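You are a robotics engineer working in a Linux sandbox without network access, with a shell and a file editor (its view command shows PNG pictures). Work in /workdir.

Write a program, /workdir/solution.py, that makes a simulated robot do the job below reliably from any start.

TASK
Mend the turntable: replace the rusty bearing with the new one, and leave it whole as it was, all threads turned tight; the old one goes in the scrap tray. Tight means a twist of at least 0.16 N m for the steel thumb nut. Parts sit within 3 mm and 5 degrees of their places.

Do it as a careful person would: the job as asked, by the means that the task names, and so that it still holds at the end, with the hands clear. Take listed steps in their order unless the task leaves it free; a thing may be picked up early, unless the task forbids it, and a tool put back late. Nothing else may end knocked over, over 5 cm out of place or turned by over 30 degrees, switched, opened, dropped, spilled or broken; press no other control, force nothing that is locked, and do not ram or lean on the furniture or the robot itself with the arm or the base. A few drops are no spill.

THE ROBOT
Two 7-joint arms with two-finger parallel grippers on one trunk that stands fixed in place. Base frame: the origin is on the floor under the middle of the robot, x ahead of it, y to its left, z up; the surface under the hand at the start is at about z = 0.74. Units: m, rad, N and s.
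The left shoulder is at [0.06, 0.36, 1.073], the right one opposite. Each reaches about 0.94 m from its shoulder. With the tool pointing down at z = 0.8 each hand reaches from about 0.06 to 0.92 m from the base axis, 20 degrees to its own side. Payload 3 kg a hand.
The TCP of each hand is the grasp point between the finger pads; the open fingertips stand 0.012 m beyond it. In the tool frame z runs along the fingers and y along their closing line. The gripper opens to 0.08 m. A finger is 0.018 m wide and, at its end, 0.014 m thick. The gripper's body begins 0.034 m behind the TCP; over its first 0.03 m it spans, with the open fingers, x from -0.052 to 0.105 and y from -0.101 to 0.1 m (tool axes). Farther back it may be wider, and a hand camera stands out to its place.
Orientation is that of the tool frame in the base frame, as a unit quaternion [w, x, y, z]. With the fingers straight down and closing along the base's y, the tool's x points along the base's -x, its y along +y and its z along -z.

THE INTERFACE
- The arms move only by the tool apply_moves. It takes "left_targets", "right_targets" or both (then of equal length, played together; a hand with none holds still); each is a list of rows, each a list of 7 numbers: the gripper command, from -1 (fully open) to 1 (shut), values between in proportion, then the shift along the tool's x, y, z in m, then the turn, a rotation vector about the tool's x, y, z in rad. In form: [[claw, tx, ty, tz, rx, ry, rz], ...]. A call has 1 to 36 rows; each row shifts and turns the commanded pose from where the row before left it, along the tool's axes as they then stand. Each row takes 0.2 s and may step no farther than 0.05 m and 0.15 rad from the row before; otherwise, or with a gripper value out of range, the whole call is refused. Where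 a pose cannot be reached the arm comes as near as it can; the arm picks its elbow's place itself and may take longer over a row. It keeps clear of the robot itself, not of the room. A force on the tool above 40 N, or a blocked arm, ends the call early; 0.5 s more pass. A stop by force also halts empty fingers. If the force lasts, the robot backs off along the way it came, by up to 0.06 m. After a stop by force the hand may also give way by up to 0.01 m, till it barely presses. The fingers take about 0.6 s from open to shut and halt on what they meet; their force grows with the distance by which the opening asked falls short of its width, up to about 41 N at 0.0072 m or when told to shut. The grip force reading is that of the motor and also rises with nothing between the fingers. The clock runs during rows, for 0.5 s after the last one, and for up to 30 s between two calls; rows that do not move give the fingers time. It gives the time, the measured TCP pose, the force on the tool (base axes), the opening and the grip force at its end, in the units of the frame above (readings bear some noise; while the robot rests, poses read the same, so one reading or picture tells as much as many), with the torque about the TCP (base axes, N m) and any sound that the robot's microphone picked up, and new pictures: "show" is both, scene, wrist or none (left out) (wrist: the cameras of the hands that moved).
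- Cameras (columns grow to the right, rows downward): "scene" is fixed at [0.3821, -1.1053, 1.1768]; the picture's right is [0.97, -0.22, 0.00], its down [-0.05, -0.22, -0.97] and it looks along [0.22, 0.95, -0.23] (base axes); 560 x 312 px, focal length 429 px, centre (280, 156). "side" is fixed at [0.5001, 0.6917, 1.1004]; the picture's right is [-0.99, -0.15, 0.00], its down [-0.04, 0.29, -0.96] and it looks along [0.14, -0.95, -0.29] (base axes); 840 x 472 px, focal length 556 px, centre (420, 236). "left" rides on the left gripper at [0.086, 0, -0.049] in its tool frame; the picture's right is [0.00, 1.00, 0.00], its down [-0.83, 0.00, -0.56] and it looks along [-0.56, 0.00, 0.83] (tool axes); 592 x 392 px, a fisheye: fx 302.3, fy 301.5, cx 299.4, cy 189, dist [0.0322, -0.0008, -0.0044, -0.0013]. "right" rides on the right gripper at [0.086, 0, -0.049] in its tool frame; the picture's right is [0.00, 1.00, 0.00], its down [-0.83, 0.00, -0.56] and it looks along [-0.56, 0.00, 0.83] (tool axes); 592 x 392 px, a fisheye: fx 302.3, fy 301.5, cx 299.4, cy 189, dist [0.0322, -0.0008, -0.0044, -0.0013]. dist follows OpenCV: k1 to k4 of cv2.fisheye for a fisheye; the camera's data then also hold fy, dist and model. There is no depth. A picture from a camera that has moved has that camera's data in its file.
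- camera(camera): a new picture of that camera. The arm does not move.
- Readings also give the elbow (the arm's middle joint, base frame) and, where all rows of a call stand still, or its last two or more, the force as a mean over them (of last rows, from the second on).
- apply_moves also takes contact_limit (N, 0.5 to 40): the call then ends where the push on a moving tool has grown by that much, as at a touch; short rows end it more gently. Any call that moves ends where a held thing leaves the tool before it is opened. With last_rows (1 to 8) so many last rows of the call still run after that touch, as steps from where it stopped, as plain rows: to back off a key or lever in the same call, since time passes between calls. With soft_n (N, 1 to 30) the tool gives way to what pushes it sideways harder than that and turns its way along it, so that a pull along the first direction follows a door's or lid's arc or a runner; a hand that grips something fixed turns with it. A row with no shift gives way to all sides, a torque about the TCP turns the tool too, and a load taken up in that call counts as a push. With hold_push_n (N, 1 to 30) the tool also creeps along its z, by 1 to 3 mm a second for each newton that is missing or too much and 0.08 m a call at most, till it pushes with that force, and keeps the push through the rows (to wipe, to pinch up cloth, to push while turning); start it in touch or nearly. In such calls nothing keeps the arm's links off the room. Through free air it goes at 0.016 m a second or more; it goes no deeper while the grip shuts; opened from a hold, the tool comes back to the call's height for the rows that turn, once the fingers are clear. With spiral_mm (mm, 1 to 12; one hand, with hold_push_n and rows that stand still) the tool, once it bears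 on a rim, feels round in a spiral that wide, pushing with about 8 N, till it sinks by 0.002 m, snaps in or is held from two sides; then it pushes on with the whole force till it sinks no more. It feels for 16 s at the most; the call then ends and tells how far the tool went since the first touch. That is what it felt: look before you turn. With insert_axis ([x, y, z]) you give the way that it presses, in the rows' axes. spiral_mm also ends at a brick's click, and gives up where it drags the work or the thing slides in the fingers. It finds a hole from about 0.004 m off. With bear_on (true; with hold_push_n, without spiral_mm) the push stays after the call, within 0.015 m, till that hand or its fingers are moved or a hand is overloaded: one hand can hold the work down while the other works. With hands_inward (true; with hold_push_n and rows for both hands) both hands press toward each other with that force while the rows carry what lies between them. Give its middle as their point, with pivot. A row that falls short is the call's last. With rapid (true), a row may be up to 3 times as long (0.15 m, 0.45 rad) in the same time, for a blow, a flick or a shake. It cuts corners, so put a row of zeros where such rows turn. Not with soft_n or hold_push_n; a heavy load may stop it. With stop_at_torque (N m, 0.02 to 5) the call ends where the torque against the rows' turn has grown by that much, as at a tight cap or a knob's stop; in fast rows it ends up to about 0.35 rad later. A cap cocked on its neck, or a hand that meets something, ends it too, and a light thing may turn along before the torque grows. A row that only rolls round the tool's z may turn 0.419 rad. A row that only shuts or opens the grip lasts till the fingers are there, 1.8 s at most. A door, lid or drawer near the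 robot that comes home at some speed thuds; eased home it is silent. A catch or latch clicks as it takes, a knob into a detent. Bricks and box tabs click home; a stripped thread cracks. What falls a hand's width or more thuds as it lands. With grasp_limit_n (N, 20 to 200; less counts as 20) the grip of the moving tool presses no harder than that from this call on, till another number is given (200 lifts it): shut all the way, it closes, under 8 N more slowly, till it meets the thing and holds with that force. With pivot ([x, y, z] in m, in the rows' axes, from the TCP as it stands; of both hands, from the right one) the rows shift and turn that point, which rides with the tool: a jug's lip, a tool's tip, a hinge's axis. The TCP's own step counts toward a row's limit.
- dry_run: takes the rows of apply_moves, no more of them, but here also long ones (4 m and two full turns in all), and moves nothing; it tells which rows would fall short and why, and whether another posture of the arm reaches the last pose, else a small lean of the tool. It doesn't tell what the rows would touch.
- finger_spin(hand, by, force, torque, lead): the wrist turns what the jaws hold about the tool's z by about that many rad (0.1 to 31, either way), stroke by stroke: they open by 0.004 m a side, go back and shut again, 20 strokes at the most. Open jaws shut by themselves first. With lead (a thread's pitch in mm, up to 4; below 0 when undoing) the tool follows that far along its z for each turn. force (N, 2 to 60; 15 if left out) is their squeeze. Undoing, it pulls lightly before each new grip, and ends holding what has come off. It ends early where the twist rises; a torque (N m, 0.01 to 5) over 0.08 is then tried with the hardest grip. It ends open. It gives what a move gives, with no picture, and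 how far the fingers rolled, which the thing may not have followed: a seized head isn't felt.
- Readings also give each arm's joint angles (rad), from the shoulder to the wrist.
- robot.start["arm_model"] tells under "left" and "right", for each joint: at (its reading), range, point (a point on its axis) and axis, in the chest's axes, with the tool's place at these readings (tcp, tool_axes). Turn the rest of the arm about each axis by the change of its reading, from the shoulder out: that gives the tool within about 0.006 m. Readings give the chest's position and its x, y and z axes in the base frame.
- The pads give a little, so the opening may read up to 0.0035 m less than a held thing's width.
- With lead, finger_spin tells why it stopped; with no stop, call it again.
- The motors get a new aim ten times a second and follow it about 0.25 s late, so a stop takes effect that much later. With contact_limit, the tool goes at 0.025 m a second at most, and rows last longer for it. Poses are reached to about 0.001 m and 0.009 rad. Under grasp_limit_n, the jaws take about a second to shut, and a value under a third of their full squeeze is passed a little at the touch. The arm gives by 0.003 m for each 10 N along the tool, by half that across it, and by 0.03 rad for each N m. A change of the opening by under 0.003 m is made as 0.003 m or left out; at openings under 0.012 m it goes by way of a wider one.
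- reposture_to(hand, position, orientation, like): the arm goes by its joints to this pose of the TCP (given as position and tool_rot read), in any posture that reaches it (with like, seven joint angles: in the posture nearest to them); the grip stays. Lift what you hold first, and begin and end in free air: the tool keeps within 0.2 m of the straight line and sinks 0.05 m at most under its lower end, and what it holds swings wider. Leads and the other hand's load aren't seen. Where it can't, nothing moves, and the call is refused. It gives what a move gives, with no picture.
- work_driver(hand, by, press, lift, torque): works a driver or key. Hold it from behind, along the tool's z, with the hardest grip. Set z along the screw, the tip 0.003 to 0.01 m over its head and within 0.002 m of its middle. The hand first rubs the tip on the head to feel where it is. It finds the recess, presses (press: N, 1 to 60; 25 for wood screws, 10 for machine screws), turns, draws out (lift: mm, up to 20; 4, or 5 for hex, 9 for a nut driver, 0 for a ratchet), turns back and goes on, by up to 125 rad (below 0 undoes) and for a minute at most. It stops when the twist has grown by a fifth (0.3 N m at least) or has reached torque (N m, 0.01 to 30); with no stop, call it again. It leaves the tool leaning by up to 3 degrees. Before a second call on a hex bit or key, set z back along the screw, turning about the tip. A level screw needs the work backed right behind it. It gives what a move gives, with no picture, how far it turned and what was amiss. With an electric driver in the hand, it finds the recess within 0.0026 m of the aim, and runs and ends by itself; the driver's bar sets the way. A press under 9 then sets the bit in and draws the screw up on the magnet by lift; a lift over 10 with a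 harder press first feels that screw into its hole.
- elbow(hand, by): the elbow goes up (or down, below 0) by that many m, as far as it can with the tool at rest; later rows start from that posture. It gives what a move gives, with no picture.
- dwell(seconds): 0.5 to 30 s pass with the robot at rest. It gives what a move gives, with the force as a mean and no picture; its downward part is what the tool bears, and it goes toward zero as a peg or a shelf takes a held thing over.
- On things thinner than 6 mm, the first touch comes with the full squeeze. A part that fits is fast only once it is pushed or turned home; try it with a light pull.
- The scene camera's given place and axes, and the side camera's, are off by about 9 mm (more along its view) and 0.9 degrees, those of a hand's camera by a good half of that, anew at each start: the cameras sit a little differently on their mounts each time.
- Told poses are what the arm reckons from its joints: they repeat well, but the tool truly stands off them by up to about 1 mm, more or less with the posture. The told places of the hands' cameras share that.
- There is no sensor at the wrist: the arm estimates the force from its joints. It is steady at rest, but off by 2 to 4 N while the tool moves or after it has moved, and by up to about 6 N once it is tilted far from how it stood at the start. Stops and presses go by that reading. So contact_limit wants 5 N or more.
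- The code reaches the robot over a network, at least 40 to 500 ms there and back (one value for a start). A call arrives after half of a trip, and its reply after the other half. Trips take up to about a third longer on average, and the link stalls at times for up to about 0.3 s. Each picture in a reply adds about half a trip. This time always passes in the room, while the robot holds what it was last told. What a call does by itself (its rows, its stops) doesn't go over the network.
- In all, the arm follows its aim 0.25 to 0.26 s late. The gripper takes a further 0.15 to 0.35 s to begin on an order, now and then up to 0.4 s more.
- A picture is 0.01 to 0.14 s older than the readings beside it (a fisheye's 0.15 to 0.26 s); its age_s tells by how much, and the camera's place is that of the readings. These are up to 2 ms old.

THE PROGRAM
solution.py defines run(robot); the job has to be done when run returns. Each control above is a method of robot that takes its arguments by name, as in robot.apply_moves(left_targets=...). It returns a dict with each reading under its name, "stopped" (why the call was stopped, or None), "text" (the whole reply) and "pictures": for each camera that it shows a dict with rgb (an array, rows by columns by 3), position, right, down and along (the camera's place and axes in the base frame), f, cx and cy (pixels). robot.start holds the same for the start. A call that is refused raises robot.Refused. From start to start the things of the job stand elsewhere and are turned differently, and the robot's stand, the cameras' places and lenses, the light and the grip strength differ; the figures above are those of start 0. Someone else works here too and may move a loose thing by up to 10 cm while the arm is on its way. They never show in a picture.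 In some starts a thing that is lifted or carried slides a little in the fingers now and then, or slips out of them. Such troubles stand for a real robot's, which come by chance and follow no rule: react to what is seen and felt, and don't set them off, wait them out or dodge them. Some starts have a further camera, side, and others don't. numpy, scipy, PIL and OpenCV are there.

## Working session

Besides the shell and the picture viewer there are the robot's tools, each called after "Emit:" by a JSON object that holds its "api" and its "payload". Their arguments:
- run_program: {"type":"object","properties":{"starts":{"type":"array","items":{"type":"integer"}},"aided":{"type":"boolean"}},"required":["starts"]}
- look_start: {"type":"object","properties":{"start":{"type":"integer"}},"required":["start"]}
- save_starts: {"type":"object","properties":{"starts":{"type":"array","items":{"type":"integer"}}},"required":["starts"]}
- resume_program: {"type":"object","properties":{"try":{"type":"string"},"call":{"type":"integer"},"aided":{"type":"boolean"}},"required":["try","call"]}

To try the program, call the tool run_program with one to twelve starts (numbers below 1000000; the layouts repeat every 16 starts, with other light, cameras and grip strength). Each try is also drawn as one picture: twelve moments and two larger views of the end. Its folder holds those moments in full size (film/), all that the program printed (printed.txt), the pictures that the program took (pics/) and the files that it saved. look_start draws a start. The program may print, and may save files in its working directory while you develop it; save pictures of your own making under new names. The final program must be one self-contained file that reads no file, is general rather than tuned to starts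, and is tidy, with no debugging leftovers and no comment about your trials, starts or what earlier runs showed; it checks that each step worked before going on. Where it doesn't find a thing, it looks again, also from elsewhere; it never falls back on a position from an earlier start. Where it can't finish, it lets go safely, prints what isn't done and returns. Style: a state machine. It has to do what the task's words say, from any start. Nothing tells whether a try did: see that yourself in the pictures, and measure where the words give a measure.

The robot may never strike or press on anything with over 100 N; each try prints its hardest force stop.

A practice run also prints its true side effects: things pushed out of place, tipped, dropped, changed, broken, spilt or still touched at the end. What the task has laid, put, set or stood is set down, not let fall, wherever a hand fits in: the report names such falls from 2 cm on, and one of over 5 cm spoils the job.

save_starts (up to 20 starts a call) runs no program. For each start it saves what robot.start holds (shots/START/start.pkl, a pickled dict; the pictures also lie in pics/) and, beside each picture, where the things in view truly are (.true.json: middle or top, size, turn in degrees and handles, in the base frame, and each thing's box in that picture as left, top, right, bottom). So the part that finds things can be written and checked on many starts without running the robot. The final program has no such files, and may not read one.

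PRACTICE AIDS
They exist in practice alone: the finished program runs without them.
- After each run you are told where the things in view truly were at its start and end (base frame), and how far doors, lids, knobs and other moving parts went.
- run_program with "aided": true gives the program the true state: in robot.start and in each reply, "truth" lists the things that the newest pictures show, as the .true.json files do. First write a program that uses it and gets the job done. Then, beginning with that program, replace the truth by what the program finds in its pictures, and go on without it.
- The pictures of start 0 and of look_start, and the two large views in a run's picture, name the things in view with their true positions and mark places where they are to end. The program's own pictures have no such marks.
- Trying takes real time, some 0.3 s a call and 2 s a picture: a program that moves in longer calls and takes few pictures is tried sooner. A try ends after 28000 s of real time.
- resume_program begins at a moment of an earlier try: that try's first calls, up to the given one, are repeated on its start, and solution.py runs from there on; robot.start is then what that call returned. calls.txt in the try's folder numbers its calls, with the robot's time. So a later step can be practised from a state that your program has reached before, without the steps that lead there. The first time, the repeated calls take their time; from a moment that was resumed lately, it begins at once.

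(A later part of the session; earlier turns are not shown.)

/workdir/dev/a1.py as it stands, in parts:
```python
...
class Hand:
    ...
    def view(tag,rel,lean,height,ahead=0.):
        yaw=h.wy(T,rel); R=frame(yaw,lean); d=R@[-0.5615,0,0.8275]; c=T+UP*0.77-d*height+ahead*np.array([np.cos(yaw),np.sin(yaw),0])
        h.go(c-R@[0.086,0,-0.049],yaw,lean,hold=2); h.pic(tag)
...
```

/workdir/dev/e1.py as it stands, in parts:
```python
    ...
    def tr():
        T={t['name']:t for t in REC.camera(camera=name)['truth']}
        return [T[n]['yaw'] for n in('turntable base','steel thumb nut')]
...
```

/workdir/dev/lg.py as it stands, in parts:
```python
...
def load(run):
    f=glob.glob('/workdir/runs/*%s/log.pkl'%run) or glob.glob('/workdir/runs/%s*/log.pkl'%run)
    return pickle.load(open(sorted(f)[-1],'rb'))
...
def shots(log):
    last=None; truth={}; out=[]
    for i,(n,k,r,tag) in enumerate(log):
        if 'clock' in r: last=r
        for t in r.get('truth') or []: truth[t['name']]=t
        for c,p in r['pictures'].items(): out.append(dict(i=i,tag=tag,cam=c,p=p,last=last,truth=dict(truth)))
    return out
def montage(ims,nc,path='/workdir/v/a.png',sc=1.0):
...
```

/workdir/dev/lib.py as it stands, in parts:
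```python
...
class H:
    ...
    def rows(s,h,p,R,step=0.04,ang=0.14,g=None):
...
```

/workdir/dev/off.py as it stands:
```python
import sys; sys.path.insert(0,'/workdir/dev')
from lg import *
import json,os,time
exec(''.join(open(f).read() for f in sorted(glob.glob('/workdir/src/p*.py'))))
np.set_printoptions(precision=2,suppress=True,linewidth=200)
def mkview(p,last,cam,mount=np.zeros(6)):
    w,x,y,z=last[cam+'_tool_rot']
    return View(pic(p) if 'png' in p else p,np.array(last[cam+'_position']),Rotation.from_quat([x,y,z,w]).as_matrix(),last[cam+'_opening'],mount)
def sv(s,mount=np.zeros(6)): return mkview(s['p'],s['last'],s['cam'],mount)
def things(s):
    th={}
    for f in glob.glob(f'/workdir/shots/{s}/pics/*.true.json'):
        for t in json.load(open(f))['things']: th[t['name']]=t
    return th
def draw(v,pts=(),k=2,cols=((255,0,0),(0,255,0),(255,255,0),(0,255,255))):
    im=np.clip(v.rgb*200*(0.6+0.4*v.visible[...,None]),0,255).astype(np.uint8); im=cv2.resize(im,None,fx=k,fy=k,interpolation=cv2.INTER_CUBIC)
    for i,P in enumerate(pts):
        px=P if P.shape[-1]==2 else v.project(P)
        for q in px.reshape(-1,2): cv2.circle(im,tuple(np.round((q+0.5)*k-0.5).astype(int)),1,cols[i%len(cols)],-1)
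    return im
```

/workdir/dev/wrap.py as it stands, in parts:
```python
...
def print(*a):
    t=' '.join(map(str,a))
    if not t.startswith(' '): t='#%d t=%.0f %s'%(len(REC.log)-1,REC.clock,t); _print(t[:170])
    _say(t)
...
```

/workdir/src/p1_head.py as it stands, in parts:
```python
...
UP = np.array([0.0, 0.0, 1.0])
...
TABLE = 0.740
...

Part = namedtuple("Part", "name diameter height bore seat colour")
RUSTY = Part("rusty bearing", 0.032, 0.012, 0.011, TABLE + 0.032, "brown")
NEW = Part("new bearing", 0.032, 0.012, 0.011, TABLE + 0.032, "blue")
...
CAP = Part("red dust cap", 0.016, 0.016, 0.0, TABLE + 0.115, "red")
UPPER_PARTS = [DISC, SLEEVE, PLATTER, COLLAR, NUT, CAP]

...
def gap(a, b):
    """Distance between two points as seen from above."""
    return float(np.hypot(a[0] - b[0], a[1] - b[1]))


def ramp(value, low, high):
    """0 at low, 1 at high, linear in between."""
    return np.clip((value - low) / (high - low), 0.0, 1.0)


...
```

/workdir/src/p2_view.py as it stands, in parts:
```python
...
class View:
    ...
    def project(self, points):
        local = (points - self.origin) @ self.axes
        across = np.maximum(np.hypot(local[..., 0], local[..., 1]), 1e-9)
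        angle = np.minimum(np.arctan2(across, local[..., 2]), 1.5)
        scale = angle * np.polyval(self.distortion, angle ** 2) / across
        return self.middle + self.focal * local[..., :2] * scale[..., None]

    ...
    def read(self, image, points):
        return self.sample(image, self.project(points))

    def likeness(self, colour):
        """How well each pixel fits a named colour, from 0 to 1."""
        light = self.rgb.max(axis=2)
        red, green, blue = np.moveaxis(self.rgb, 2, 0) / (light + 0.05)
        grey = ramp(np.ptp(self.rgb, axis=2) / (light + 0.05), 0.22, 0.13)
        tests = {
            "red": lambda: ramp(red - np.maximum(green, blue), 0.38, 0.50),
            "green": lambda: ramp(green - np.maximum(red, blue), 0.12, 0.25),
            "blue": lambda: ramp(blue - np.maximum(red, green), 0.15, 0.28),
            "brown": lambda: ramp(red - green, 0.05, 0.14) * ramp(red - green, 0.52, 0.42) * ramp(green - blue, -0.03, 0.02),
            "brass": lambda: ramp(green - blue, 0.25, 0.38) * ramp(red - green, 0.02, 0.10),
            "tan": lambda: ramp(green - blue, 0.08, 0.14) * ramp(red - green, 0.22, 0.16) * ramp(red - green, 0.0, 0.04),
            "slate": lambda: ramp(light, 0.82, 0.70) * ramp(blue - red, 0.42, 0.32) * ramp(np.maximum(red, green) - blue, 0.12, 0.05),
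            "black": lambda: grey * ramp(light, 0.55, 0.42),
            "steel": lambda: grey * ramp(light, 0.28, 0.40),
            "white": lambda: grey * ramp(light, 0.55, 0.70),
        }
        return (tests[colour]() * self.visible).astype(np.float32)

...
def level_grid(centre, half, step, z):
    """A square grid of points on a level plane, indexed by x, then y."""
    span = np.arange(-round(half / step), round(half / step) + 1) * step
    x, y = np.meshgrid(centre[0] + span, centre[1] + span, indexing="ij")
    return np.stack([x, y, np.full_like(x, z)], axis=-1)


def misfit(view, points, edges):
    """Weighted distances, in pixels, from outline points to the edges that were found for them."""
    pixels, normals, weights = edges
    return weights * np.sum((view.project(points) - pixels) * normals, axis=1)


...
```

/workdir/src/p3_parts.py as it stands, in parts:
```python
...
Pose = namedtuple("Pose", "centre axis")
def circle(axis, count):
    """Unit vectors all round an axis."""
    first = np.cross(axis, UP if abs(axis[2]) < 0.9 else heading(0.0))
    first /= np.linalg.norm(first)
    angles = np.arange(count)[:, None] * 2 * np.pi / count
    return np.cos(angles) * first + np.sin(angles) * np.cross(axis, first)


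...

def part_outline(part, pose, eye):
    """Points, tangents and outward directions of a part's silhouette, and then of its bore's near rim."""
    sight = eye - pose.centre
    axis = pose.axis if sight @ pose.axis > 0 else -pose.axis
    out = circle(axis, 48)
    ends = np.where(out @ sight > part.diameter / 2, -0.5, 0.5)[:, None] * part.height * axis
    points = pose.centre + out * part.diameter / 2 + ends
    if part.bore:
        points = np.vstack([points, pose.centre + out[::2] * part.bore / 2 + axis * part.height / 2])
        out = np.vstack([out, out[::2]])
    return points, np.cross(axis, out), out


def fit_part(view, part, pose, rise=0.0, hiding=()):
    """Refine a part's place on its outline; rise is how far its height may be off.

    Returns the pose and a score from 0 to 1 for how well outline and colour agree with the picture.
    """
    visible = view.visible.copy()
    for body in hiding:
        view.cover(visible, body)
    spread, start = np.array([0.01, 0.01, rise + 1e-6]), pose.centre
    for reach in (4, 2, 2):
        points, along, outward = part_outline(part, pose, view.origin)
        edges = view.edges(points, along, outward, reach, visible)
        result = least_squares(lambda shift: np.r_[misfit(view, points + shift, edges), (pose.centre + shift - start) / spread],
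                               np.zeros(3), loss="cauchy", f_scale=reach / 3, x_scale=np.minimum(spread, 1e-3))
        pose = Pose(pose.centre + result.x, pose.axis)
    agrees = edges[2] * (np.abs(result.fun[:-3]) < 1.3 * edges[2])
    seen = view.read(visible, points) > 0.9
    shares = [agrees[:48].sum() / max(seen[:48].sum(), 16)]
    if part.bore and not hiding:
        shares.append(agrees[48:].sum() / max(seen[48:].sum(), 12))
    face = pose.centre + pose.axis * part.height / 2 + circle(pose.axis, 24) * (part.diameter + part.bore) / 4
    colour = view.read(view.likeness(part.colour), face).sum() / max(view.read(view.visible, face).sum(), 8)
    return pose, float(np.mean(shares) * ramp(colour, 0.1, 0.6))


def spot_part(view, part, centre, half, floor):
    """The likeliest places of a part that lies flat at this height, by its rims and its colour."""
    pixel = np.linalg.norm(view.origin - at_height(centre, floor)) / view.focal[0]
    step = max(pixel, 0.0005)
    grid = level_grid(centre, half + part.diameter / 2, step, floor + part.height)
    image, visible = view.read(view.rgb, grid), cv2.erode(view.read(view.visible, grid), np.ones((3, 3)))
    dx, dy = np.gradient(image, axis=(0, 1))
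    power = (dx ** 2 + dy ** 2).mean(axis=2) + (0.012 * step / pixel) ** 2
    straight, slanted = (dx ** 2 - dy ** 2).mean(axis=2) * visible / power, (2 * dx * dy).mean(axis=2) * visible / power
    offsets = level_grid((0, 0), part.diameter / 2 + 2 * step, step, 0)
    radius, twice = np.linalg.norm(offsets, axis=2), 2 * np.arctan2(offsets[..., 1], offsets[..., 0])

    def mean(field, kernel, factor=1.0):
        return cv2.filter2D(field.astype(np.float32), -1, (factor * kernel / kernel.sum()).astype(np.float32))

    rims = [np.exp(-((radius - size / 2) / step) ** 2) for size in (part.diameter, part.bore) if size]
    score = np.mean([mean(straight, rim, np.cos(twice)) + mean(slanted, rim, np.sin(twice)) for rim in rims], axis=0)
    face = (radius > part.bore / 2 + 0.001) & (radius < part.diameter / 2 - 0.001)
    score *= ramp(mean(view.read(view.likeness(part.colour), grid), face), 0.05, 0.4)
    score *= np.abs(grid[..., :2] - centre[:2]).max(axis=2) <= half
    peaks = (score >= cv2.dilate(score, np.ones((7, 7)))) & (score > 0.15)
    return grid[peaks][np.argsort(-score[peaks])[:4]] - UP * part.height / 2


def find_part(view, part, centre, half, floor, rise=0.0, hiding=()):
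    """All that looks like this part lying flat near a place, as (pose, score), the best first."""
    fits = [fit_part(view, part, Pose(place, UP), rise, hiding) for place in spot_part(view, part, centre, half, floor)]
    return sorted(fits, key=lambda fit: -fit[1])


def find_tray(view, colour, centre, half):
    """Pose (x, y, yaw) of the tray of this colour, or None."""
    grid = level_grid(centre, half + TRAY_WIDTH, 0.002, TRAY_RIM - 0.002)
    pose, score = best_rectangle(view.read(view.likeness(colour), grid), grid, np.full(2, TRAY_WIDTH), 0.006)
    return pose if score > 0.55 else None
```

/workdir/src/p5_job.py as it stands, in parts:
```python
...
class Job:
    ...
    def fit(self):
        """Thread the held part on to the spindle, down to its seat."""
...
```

Emit:
{"api": "resume_program", "payload": {"try": "016_start4", "call": 295, "aided": true}}

```text
start 4: the program ran to its end; ended at 553 s after 64 calls; force stops 0; side effects: none; picture: runs/019_start4/film.png
truly, at the start (base frame, m): turntable base middle [0.756, 0.064, 0.802], turned -93.0 degrees; new bearing middle [0.708, 0.249, 0.75], turned -109.0 degrees; black index disc middle [0.756, 0.064, 0.791], turned -93.0 degrees; brass sleeve middle [0.756, 0.064, 0.807], turned -93.0 degrees; white platter middle [0.756, 0.064, 0.822], turned -93.0 degrees; blue collar middle [0.756, 0.064, 0.833], turned -93.0 degrees; steel thumb nut middle [0.756, 0.064, 0.847], turned -93.0 degrees; red dust cap middle [0.756, 0.064, 0.863], turned -93.0 degrees; rusty bearing middle [0.756, 0.064, 0.778], turned -93.0 degrees; turn scrap top [0.758, -0.09, 0.744], turned -88.0 degrees; folded teal t-shirt middle [0.655, -0.314, 0.771], turned -89.0 degrees; folded teal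 t-shirt middle [0.665, -0.31, 0.75], turned -91.0 degrees; spares tray middle [0.708, 0.249, 0.748], turned -109.0 degrees; cube care case middle [0.68, 0.45, 0.752], turned -90.0 degrees; scrap tray middle [0.758, -0.09, 0.748], turned -88.0 degrees; trophy middle [0.815, -0.24, 0.766], turned -90.0 degrees
truly, at the end (base frame, m): turntable base middle [0.756, 0.064, 0.802], turned -93.0 degrees; new bearing middle [0.756, 0.064, 0.778], turned -108.0 degrees; black index disc middle [0.756, 0.064, 0.791], turned -93.0 degrees; brass sleeve middle [0.756, 0.064, 0.807], turned -93.0 degrees; white platter middle [0.756, 0.065, 0.822], turned -93.0 degrees; blue collar middle [0.756, 0.065, 0.833], turned -93.0 degrees; steel thumb nut middle [0.756, 0.064, 0.847], turned 153.0 degrees; red dust cap middle [0.676, 0.093, 0.748], turned -122.0 degrees; rusty bearing middle [0.759, -0.089, 0.75], turned -102.0 degrees; turn scrap top [0.758, -0.09, 0.744], turned -88.0 degrees; scrap tray middle [0.758, -0.09, 0.748], turned -88.0 degrees; spares tray middle [0.708, 0.249, 0.748], turned -109.0 degrees; trophy middle [0.815, -0.24, 0.766], turned -90.0 degrees; medal middle [0.885, -0.24, 0.749], turned -86.0 degrees; orange cloth middle [0.911, 0.386, 0.755], its own corners [[0.879, 0.486, 0.741], [0.913, 0.412, 0.741], [0.987, 0.324, 0.741], [0.957, 0.425, 0.742]], 27% lying open; folded teal t-shirt middle [0.665, -0.31, 0.75], turned -91.0 degrees
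#5 t=509 open [np.float64(0.07), np.float64(0.07), np.float64(0.07)] [-93.0, -26.0]
#9 t=514 shut [np.float64(0.08), np.float64(0.08), np.float64(0.08)] 41.0
206:0.04:-93/-49 183:0.14:-93/-72 160:0.12:-93/-95 138:0.04:-93/-118 129:0.18:-93/-126 120:0.16:-93/-135 112:0.18:-93/-144 103:0.02:-93/-152 95:0.17:-93/-161 86:-0.04:-93/-169 77:0.17:-93/-178 73:0.19:-93/178 69:0.14:-93/174 65:0.14:-93/170 61:0.23:-93/166 57:0.41:-93/162 53:0.46:-93/158 49:0.43:-93/154 45:0.67:-93/153 41:0.64:-93/153 37:0.43:-93/153 33:0.37:-93/153 29:0.25:-93/153 25:0.11:-93/153 21:0.21:-93/153
#64 t=553 open 0.18000000000000002 [-93.0, 153.0]
```

```bash
cd /workdir; python3 - <<'E'
exec(open('/workdir/dev/off.py').read())
log=load('016_start14')
for i in list(range(36,46))+list(range(300,311)):
    n,k,r,tag=log[i]
    if 'clock' in r: print(i,tag[-25:],np.array(r['right_position'])*1e3,r['job']['point']['right']*1e3,np.array(r['right_joint angles']),[l[:330] for l in r['text'].split('\n') if 'reach' in l])
ims=[]
for r in ('016_start14','016_start0','016_start2','016_start4'):
    log=load(r)
    s=[s for s in shots(log) if s['tag']=='fit/hover' and log[s['i']][2]['job']['held']=='red dust cap'][-1]
    j=log[s['i']][2]['job']; v=sv(s,j['mount'][s['cam']])
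    tcp=np.array(s['last'][s['cam']+'_position']); e=tcp+UP*(0.008-0.019)
    print(np.array(s['truth']['red dust cap']['centre'])*1e3-e*1e3)
    f=find_part(v,CAP,e,0.008,e[2]-0.008,0.002)[0][0]
    c=(v.project(e)*4).astype(int)
    ims.append(draw(v,[part_outline(CAP,Pose(e,UP),v.origin)[0],part_outline(CAP,f,v.origin)[0]],k=4)[c[1]-200:c[1]+200,c[0]-200:c[0]+200])
montage(ims,4)
E
```

```text
36 hover/travel/lift_to/move [707.3 -36.8 892.1] [707.97 -37.4  892.  ] [ 0.59  0.62 -0.16  1.78 -1.4   0.31 -1.29] []
37 upright/hover/travel/move [788.8 -16.2 895.7] [788.35 -16.72 896.  ] [ 0.59  0.93 -0.06  1.23 -0.93  0.87 -1.39] []
39 nut/grip_nut_upright/move [788.  -17.2 895.6] [788.54 -16.9  895.82] [ 0.33  1.22  0.34  0.59 -0.32  1.36 -2.02] []
40 nut/grip_nut_upright/move [788.1 -17.  895.8] [788.21 -17.08 895.69] [ 0.33  1.22  0.34  0.59 -0.32  1.36 -2.02] []
42 nut/grip_nut_upright/move [788.  -16.7 895.9] [788.15 -17.03 895.76] [ 0.44  1.19 -0.01  0.62  0.01  1.33  1.04] []
44 nut/grip_nut_upright/move [789.6 -17.5 896.5] [788.8  -16.99 895.84] [ 0.47  1.21 -0.1   0.58  0.09  1.35  1.84] []
45 ight/feel_to/lift_to/move [788.9 -17.1 853.2] [789.28 -17.29 854.  ] [ 0.47  1.25 -0.1   0.61  0.09  1.27  1.83] []
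300 tighten/turn_nut/move [788.2 -16.7 854.9] [788.72 -16.53 854.62] [ 0.5   1.25 -0.16  0.62  0.16  1.27  1.5 ] []
301 tighten/turn_nut/grip [788.2 -16.7 854.8] [788.41 -16.63 854.79] [ 0.5   1.25 -0.16  0.62  0.16  1.28  1.5 ] []
302 tighten/turn_nut/move [789.  -17.1 855.5] [788.28 -16.67 854.8 ] [ 0.41  1.26  0.1   0.6  -0.1   1.29 -0.73] []
303 tighten [789.5 -16.  855.6] [788.71 -16.93 855.22] [ 0.42  1.26  0.06  0.59 -0.06  1.29 -0.41] []
304 tighten/move [789.2 -15.7 853.7] [789.5 -16.  854. ] [ 0.42  1.34  0.09  0.45 -0.08  1.35 -0.73] []
305 tighten/grip [789.2 -15.7 853.8] [789.32 -15.82 853.82] [ 0.42  1.34  0.09  0.45 -0.08  1.35 -0.73] []
306 tighten/move [789.7 -15.5 853.7] [789.32 -15.82 853.82] [ 0.42  1.29  0.05  0.55 -0.05  1.31 -0.54] []
307 tighten/grip [789.8 -16.  854.4] [789.55 -15.63 853.75] [ 0.43  1.31  0.04  0.5  -0.04  1.33 -0.54] []
308 en/leave_nut/lift_to/move [789.5 -16.4 895.2] [789.7  -15.85 896.  ] [ 0.43  1.28  0.03  0.46 -0.03  1.4  -0.54] []
309 tighten/leave_nut/move [789.5 -16.4 895.3] [789.58 -16.18 895.52] [ 0.43  1.28  0.03  0.46 -0.03  1.4  -0.54] ['right hand out of reach, approached as far as the arm can: row 1 (row 1: the arm is stretched; short by 0.001 m and 0.384 rad)']
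310 regroup/lift_to/move [789.3 -16.3 895.2] [789.5 -16.4 895.3] [ 0.43  1.25  0.02  0.52 -0.01  1.38 -0.54] []
[-0.2  0.3  0.6]
[0.2 0.7 1.6]
[1.7 1.1 0.3]
[-0.3 -0.1  0.1]
```

View /workdir/v/a.png

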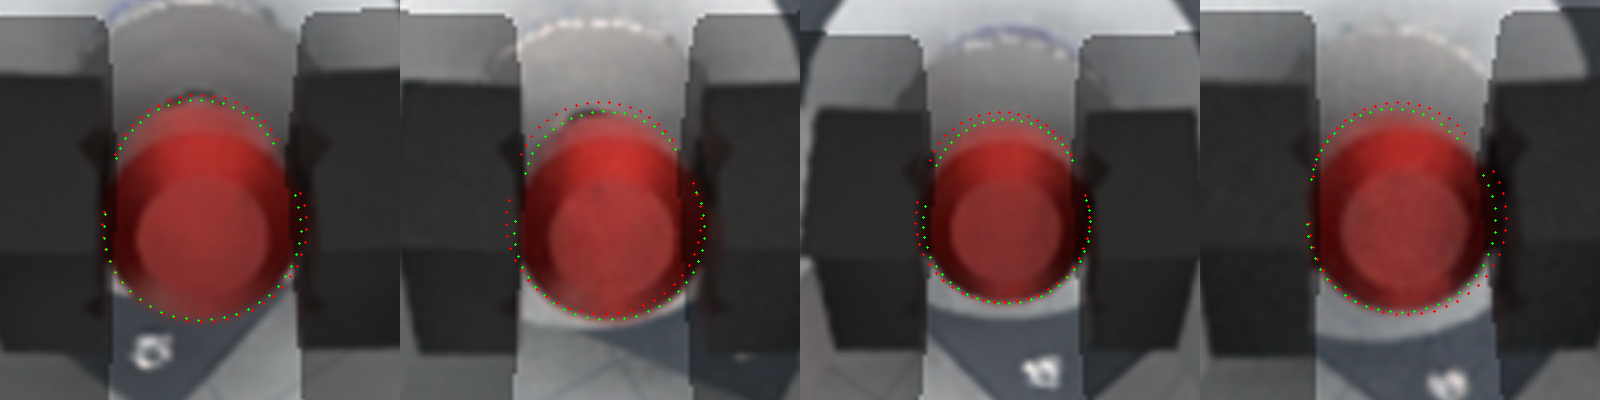

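```bash
cd /workdir; cat > dev/ds.py <<'E'
exec(open('/workdir/dev/off.py').read())
def parts(): return {p.name:p for p in [RUSTY,NEW]+UPPER_PARTS}
def dataset(runs,tags=('fetch','set_down')):
    for f in sorted(sum([glob.glob('/workdir/runs/%s*/log.pkl'%a) for a in runs],[])):
        log=pickle.load(open(f,'rb'))
        for s in shots(log):
            if s['i']==0 or not any(s['tag'].endswith(t) for t in tags): continue
            j=log[s['i']][2]['job']
            s['job']=j; s['run']=f.split('/')[-2]; s['now']={t['name']:t for t in log[s['i']][2].get('truth') or []}
            s['view']=lambda s=s,j=j: sv(s,j['mount'][s['cam']])
            yield s
E
cat > /tmp/t4.py <<'E'
exec(open('/workdir/dev/ds.py').read())
P=parts(); rows={}
for s in dataset(['016']):
    v=None
    tcp=np.array(s['last'][s['cam']+'_position'])
    for n,t in s['now'].items():
        if n in P and gap(t['centre'],tcp)<0.01 and tcp[2]>0.88 and t['centre'][2]<0.76:
            v=s['view'](); g=level_grid(t['centre'],0.04,0.0007,t['foot_top_z'][1])
            rows.setdefault(n,{})[s['run']]=np.clip(v.read(v.rgb,g)*200,0,255).astype(np.uint8)
runs=sorted({r for d in rows.values() for r in d})
ims=[d.get(r,np.zeros((10,10,3),np.uint8)) for n,d in rows.items() for r in runs]
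montage(ims,len(runs),sc=1.6)
E
python3 /tmp/t4.py
```

```text
(no output)
```

View /workdir/v/a.png

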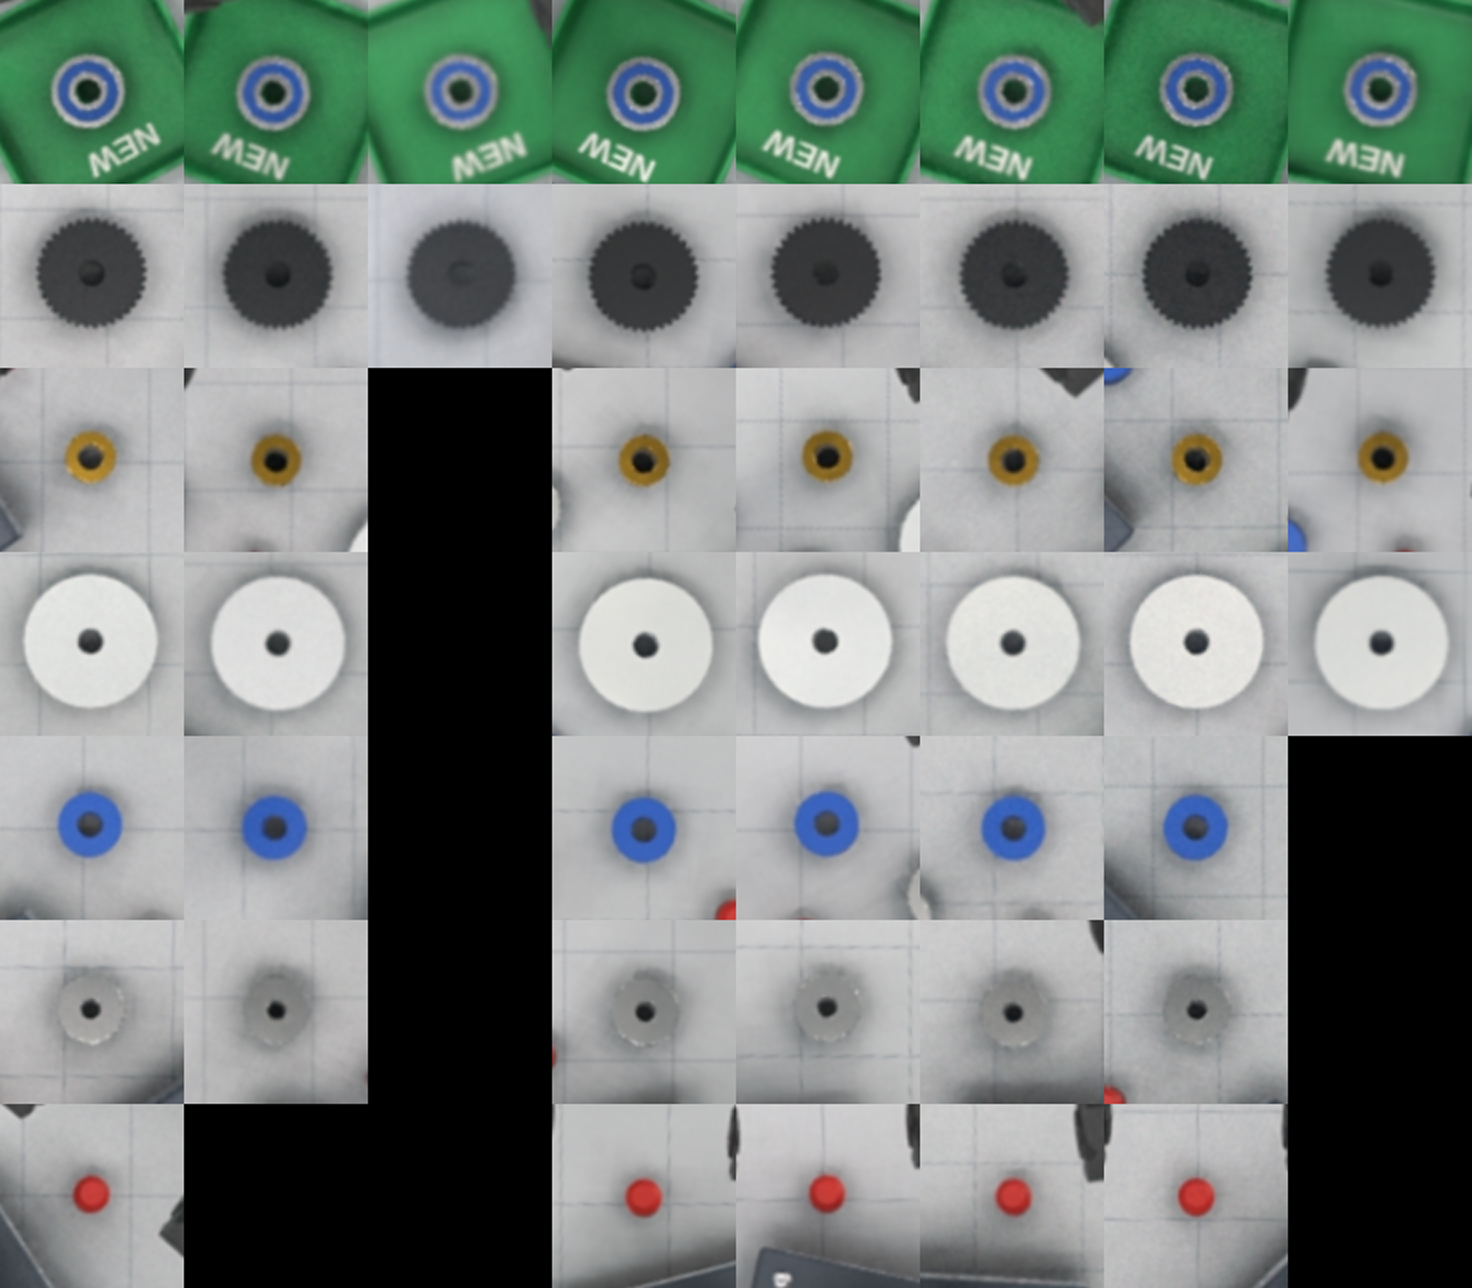

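```bash
cd /workdir; python3 - <<'E'
s=open('src/p1_head.py').read()
a=s.index("Part = namedtuple"); b=s.index("UPPER_PARTS =")
s=s[:a]+'''# The rings are radii on a part's upper face, each with its colour.
Part = namedtuple("Part", "name diameter height bore bevel seat rings")
RUSTY = Part("rusty bearing", 0.032, 0.012, 0.011, 0.0, TABLE + 0.032, ((0.008, "brown"), (0.013, "brown")))
NEW = Part("new bearing", 0.032, 0.012, 0.011, 0.0, TABLE + 0.032, ((0.0105, "blue"), (0.0148, "pale")))
DISC = Part("black index disc", 0.048, 0.014, 0.011, 0.0, TABLE + 0.044, ((0.011, "black"), (0.020, "black")))
SLEEVE = Part("brass sleeve", 0.022, 0.018, 0.011, 0.0, TABLE + 0.058, ((0.0083, "brass"),))
PLATTER = Part("white platter", 0.058, 0.012, 0.011, 0.0, TABLE + 0.076, ((0.017, "white"), (0.025, "white")))
COLLAR = Part("blue collar", 0.028, 0.011, 0.011, 0.0, TABLE + 0.088, ((0.008, "blue"), (0.012, "blue")))
NUT = Part("steel thumb nut", 0.029, 0.014, 0.009, 0.0, TABLE + 0.100, ((0.008, "steel"), (0.012, "steel")))
CAP = Part("red dust cap", 0.016, 0.016, 0.0, 0.003, TABLE + 0.115, ((0.0055, "red"),))
'''+s[b:]
open('src/p1_head.py','w').write(s)

s=open('src/p2_view.py').read()
s=s.replace('''            "white": lambda''','''            "pale": lambda: ramp(np.ptp(self.rgb, axis=2) / (light + 0.05), 0.45, 0.30) * ramp(light, 0.28, 0.40),
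            "white": lambda''')
open('src/p2_view.py','w').write(s)

s=open('src/p3_parts.py').read()
a=s.index("def part_outline"); b=s.index("def spot_part")
s=s[:a]+'''def part_outline(part, pose, eye):
    """Points, tangents and outward directions of a part's silhouette, and then of its bore's near rim."""
    sight = eye - pose.centre
    near = 1.0 if sight @ pose.axis > 0 else -1.0
    out = circle(pose.axis, 48)
    ends = np.where(out @ sight > part.diameter / 2, -near, near) * part.height / 2
    points = pose.centre + out * part.diameter / 2 + np.minimum(ends, part.height / 2 - part.bevel)[:, None] * pose.axis
    if part.bore:
        points = np.vstack([points, pose.centre + out[::2] * part.bore / 2 + pose.axis * near * part.height / 2])
        out = np.vstack([out, out[::2]])
    return points, np.cross(pose.axis, out), out


def fit_part(view, part, pose, rise=0.0):
    """Refine a part's place on its outline, and tell the share of it that agrees; rise is how far the height may be off."""
    spread, start = np.array([0.01, 0.01, rise + 1e-6]), pose.centre
    for reach in (4, 2, 2):
        points, along, outward = part_outline(part, pose, view.origin)
        edges = view.edges(points, along, outward, reach, view.visible)
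        result = least_squares(lambda shift: np.r_[misfit(view, points + shift, edges), (pose.centre + shift - start) / spread],
                               np.zeros(3), loss="cauchy", f_scale=reach / 3, x_scale=np.minimum(spread, 1e-3))
        pose = Pose(pose.centre + result.x, pose.axis)
    agrees = edges[2] * (np.abs(result.fun[:-3]) < 1.3 * edges[2])
    return pose, float(agrees.sum() / max(np.sum(view.read(view.visible, points) > 0.9), 16))


def face_colours(view, part, top, visible):
    """How well the rings round the middle of a level face have the part's colours, from 0 to 1."""
    rings = [(top + circle(UP, 36) * radius, view.likeness(colour) * visible) for radius, colour in part.rings]
    return min(view.read(fits, ring).sum() / max(view.read(visible, ring).sum(), 8) for ring, fits in rings)


def resemblance(view, part, centre):
    """How much a place looks like the part lying flat: by its colours, its dark bore and its contrast with the ground."""
    top, out = centre + UP * part.height / 2, circle(UP, 36)
    face, ground = top + out * (part.diameter / 2 - 0.003), top + out * (part.diameter / 2 + 0.007)
    seen = view.read(view.visible, face) * view.read(view.visible, ground)
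    contrast = ramp(np.abs(view.read(view.rgb, face) - view.read(view.rgb, ground)).max(axis=1), 0.04, 0.10)
    score = face_colours(view, part, top, view.visible) * (contrast @ seen) / max(seen.sum(), 24)
    if part.bore:
        score *= ramp(np.median(view.read(view.rgb, top + out * part.bore / 5).max(axis=1)), 0.62, 0.48)
    return float(score)


'''+s[b:]
s=s.replace('''    face = (radius > part.bore / 2 + 0.001) & (radius < part.diameter / 2 - 0.001)
    score *= ramp(mean(view.read(view.likeness(part.colour), grid), face), 0.05, 0.4)
''','''    size, colour = part.rings[0]
    score *= ramp(mean(view.read(view.likeness(colour), grid), np.exp(-((radius - size) / step) ** 2)), 0.1, 0.5)
''')
a=s.index("def find_part"); b=s.index("def find_tray")
s=s[:a]+'''def find_part(view, part, centre, half, floor):
    """All that looks like this part lying flat near a place, as (pose, score), the best first."""
    fits = [fit_part(view, part, Pose(place, UP)) for place in spot_part(view, part, centre, half, floor)]
    return sorted([(pose, resemblance(view, part, pose.centre) * ramp(share, 0.1, 0.3)) for pose, share in fits], key=lambda fit: -fit[1])


'''+s[b:]
open('src/p3_parts.py','w').write(s)
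E
cat > /tmp/t5.py <<'E'
exec(open('/workdir/dev/ds.py').read())
import pickle
P=parts(); T={n:[] for n in P}; F={n:[] for n in P}
D=list(dataset(sys.argv[1:]))
for s in D[::2]:
    v=s['view'](); tcp=np.array(s['last'][s['cam']+'_position']); tr=s['truth']
    for n,p in P.items():
        t=s['now'].get(n)
        loose=t and t['centre'][2]<0.76 and not t['tilt']
        floor=t['foot_top_z'][0] if loose else TABLE
        f=find_part(v,p,tcp,0.13,floor)
        if loose and gap(t['centre'],tcp)<0.125 and v.read(v.visible,np.array(t['centre'])+circle(UP,12)*p.diameter/2).min()>0.9:
            m=[(sc,gap(q.centre,t['centre'])) for q,sc in f if gap(q.centre,t['centre'])<0.006]
            T[n].append((*(m[0] if m else (0,0)),gap(t['centre'],tcp),tcp[2],s['run'],s['i']))
        for q,sc in f:
            if not(t and gap(q.centre,t['centre'])<0.01) and gap(q.centre,tr['turntable base']['centre'])>0.08:
                near=min(tr.values(),key=lambda u:gap(u.get('centre',u.get('top')),q.centre))
                F[n].append((round(sc,2),near['name'],s['run'],s['i']))
for n in P:
    a=np.array([x[:4] for x in T[n]]).reshape(-1,4); c=a[:,2]<0.02
    if len(a): print(n,'under:',c.sum(),np.sort(a[c,0])[:4],'err',np.sort(a[c,1])[-3:]*1e3,'aside:',(~c).sum(),np.sort(a[~c,0])[:8],np.median(a[~c,0]))
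    print('    false',sorted(F[n])[::-1][:4])
E
time python3 /tmp/t5.py 016
```

```text
rusty bearing under: 3 [1. 1. 1.] err [0.95 1.95 1.99] aside: 6 [0.97 0.99 1.   1.   1.   1.  ] 0.9993925094604492
    false [(np.float64(0.6), 'steel thumb nut', '016_start4', 145), (np.float64(0.53), 'rusty bearing', '016_start5', 315), (np.float64(0.49), 'steel thumb nut', '016_start0', 221), (np.float64(0.49), 'rusty bearing', '016_start0', 189)]
new bearing under: 8 [0.99 0.99 1.   1.  ] err [1.4  1.47 2.17] aside: 3 [1. 1. 1.] 1.0
    false [(np.float64(1.0), 'blue collar', '016_start5', 109), (np.float64(1.0), 'blue collar', '016_start2', 106), (np.float64(1.0), 'blue collar', '016_start0', 110), (np.float64(0.98), 'blue collar', '016_start5', 236)]
black index disc under: 17 [1. 1. 1. 1.] err [1.38 1.39 1.93] aside: 1 [0.95] 0.9510827660560608
    false [(np.float64(0.2), 'orange cloth', '016_start4', 163), (np.float64(0.19), 'black index disc', '016_start0', 189), (np.float64(0.15), 'orange cloth', '016_start9', 170), (np.float64(0.15), 'black index disc', '016_start0', 166)]
brass sleeve under: 10 [1. 1. 1. 1.] err [1.92 2.39 2.46] aside: 4 [1. 1. 1. 1.] 1.0
    false [(np.float64(0.49), 'cube care case', '016_start4', 163), (np.float64(0.0), 'trophy', '016_start2', 160), (np.float64(0.0), 'orange cloth', '016_start5', 172), (np.float64(0.0), 'orange cloth', '016_start5', 172)]
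white platter under: 12 [1. 1. 1. 1.] err [1.47 1.67 2.08] aside: 2 [1. 1.] 1.0
    false [(np.float64(0.45), 'steel thumb nut', '016_start0', 189), (np.float64(0.44), 'steel thumb nut', '016_start2', 181), (np.float64(0.39), 'brass sleeve', '016_start0', 205), (np.float64(0.38), 'brass sleeve', '016_start5', 188)]
blue collar under: 9 [1. 1. 1. 1.] err [2.07 2.49 2.61] aside: 17 [1. 1. 1. 1. 1. 1. 1. 1.] 1.0
    false [(np.float64(0.5), 'new bearing', '016_start11', 169), (np.float64(0.5), 'new bearing', '016_start11', 93), (np.float64(0.49), 'new bearing', '016_start5', 135), (np.float64(0.49), 'new bearing', '016_start4', 119)]
steel thumb nut under: 12 [0.59 0.75 0.8  0.8 ] err [1.59 1.82 2.92] aside: 23 [0.49 0.63 0.65 0.66 0.72 0.73 0.74 0.75] 0.8138430118560791
    false [(np.float64(0.42), 'steel thumb nut', '016_start2', 245), (np.float64(0.42), 'red dust cap', '016_start2', 160), (np.float64(0.4), 'orange cloth', '016_start11', 210), (np.float64(0.39), 'orange cloth', '016_start11', 185)]
red dust cap under: 8 [1. 1. 1. 1.] err [1.4  2.15 2.2 ] aside: 36 [0.72 0.73 0.77 0.78 0.86 0.89 0.91 0.93] 0.9998102188110352
    false [(np.float64(0.96), 'rusty bearing', '016_start14', 234), (np.float64(0.93), 'rusty bearing', '016_start0', 253), (np.float64(0.91), 'rusty bearing', '016_start14', 314), (np.float64(0.9), 'turn scrap', '016_start0', 110)]
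real	3m58.644s
user	3m53.194s
sys	0m8.837s
```

```bash
cd /workdir; cat > /tmp/t6.py <<'E'
exec(open('/workdir/dev/ds.py').read())
P=parts(); T={n:[] for n in P}
def comps(view,part,centre):
    top, out = centre + UP * part.height / 2, circle(UP, 36)
    face, ground = top + out * (part.diameter / 2 - 0.003), top + out * (part.diameter / 2 + 0.007)
    d=np.abs(view.read(view.rgb, face) - view.read(view.rgb, ground)).max(axis=1)
    g2=view.read(view.rgb,top+out*(part.diameter/2+0.012)).mean(axis=1)
    return [face_colours(view,part,top,view.visible),np.median(d),np.median(view.read(view.rgb, top + out * part.bore / 5).max(axis=1)),np.median(view.read(view.rgb,face).max(axis=1)),np.median(g2),
      view.read(view.likeness('pale'),top+out*0.0068).mean(),view.read(view.likeness('blue'),top+out*0.0068).mean()]
for s in dataset(['016']):
    v=s['view'](); tcp=np.array(s['last'][s['cam']+'_position'])
    for n,p in P.items():
        t=s['now'].get(n)
        if t and t['centre'][2]<0.76 and not t['tilt'] and gap(t['centre'],tcp)<0.125 and v.read(v.visible,np.array(t['centre'])+circle(UP,12)*p.diameter/2).min()>0.9:
            q,sh=fit_part(v,p,Pose(np.array(t['centre']),UP))
            T[n].append([sh]+comps(v,p,q.centre))
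print('share colour contrast bore face ground pale blue')
for n in P:
    a=np.array(T[n]); print(n,len(a)); print('   ',np.percentile(a,[0,5,50,100],axis=0).T.round(2).tolist())
E
time python3 /tmp/t6.py
```

```text
share colour contrast bore face ground pale blue
rusty bearing 20
    [[0.47, 0.58, 0.7, 0.88], [1.0, 1.0, 1.0, 1.0], [0.29, 0.31, 0.33, 0.41], [0.16, 0.16, 0.22, 0.36], [0.44, 0.45, 0.54, 0.58], [0.42, 0.43, 0.53, 0.63], [0.0, 0.0, 0.0, 0.0], [0.0, 0.0, 0.0, 0.0]]
new bearing 20
    [[0.65, 0.69, 0.9, 0.94], [0.95, 0.99, 1.0, 1.0], [0.26, 0.29, 0.38, 0.44], [0.11, 0.13, 0.25, 0.28], [0.53, 0.58, 0.73, 0.83], [0.36, 0.37, 0.43, 0.51], [1.0, 1.0, 1.0, 1.0], [0.0, 0.0, 0.0, 0.0]]
black index disc 32
    [[0.49, 0.5, 0.61, 0.81], [1.0, 1.0, 1.0, 1.0], [0.49, 0.5, 0.58, 0.62], [0.08, 0.18, 0.26, 0.36], [0.24, 0.25, 0.28, 0.37], [0.79, 0.79, 0.91, 0.97], [0.0, 0.0, 0.04, 0.62], [0.0, 0.0, 0.0, 0.0]]
brass sleeve 28
    [[0.65, 0.66, 0.76, 0.91], [1.0, 1.0, 1.0, 1.0], [0.57, 0.62, 0.67, 0.73], [0.08, 0.09, 0.18, 0.33], [0.56, 0.58, 0.66, 1.15], [0.79, 0.81, 0.88, 0.99], [0.0, 0.0, 0.0, 0.0], [0.0, 0.0, 0.0, 0.0]]
white platter 28
    [[0.78, 0.78, 0.92, 1.0], [1.0, 1.0, 1.0, 1.0], [0.2, 0.2, 0.23, 0.27], [0.26, 0.28, 0.33, 0.43], [0.99, 1.02, 1.1, 1.22], [0.84, 0.86, 0.92, 0.99], [1.0, 1.0, 1.0, 1.0], [0.0, 0.0, 0.0, 0.0]]
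blue collar 54
    [[0.77, 0.83, 0.9, 0.99], [1.0, 1.0, 1.0, 1.0], [0.44, 0.47, 0.56, 0.63], [0.22, 0.24, 0.32, 0.45], [0.82, 0.87, 0.97, 1.06], [0.83, 0.85, 0.93, 1.02], [0.0, 0.0, 0.0, 0.0], [1.0, 1.0, 1.0, 1.0]]
steel thumb nut 72
    [[0.19, 0.41, 0.65, 0.93], [0.49, 0.71, 1.0, 1.0], [0.06, 0.09, 0.2, 0.62], [0.1, 0.13, 0.26, 0.46], [0.56, 0.62, 0.85, 1.5], [0.77, 0.8, 0.9, 1.02], [1.0, 1.0, 1.0, 1.0], [0.0, 0.0, 0.0, 0.0]]
red dust cap 88
    [[0.77, 0.82, 0.92, 1.0], [0.72, 0.77, 1.0, 1.0], [0.5, 0.51, 0.56, 0.64], [0.83, 0.89, 1.02, 1.11], [0.8, 0.82, 0.93, 1.02], [0.73, 0.79, 0.88, 0.98], [0.0, 0.0, 0.09, 0.45], [0.0, 0.0, 0.0, 0.0]]
real	0m51.480s
user	0m51.398s
sys	0m0.212s
```

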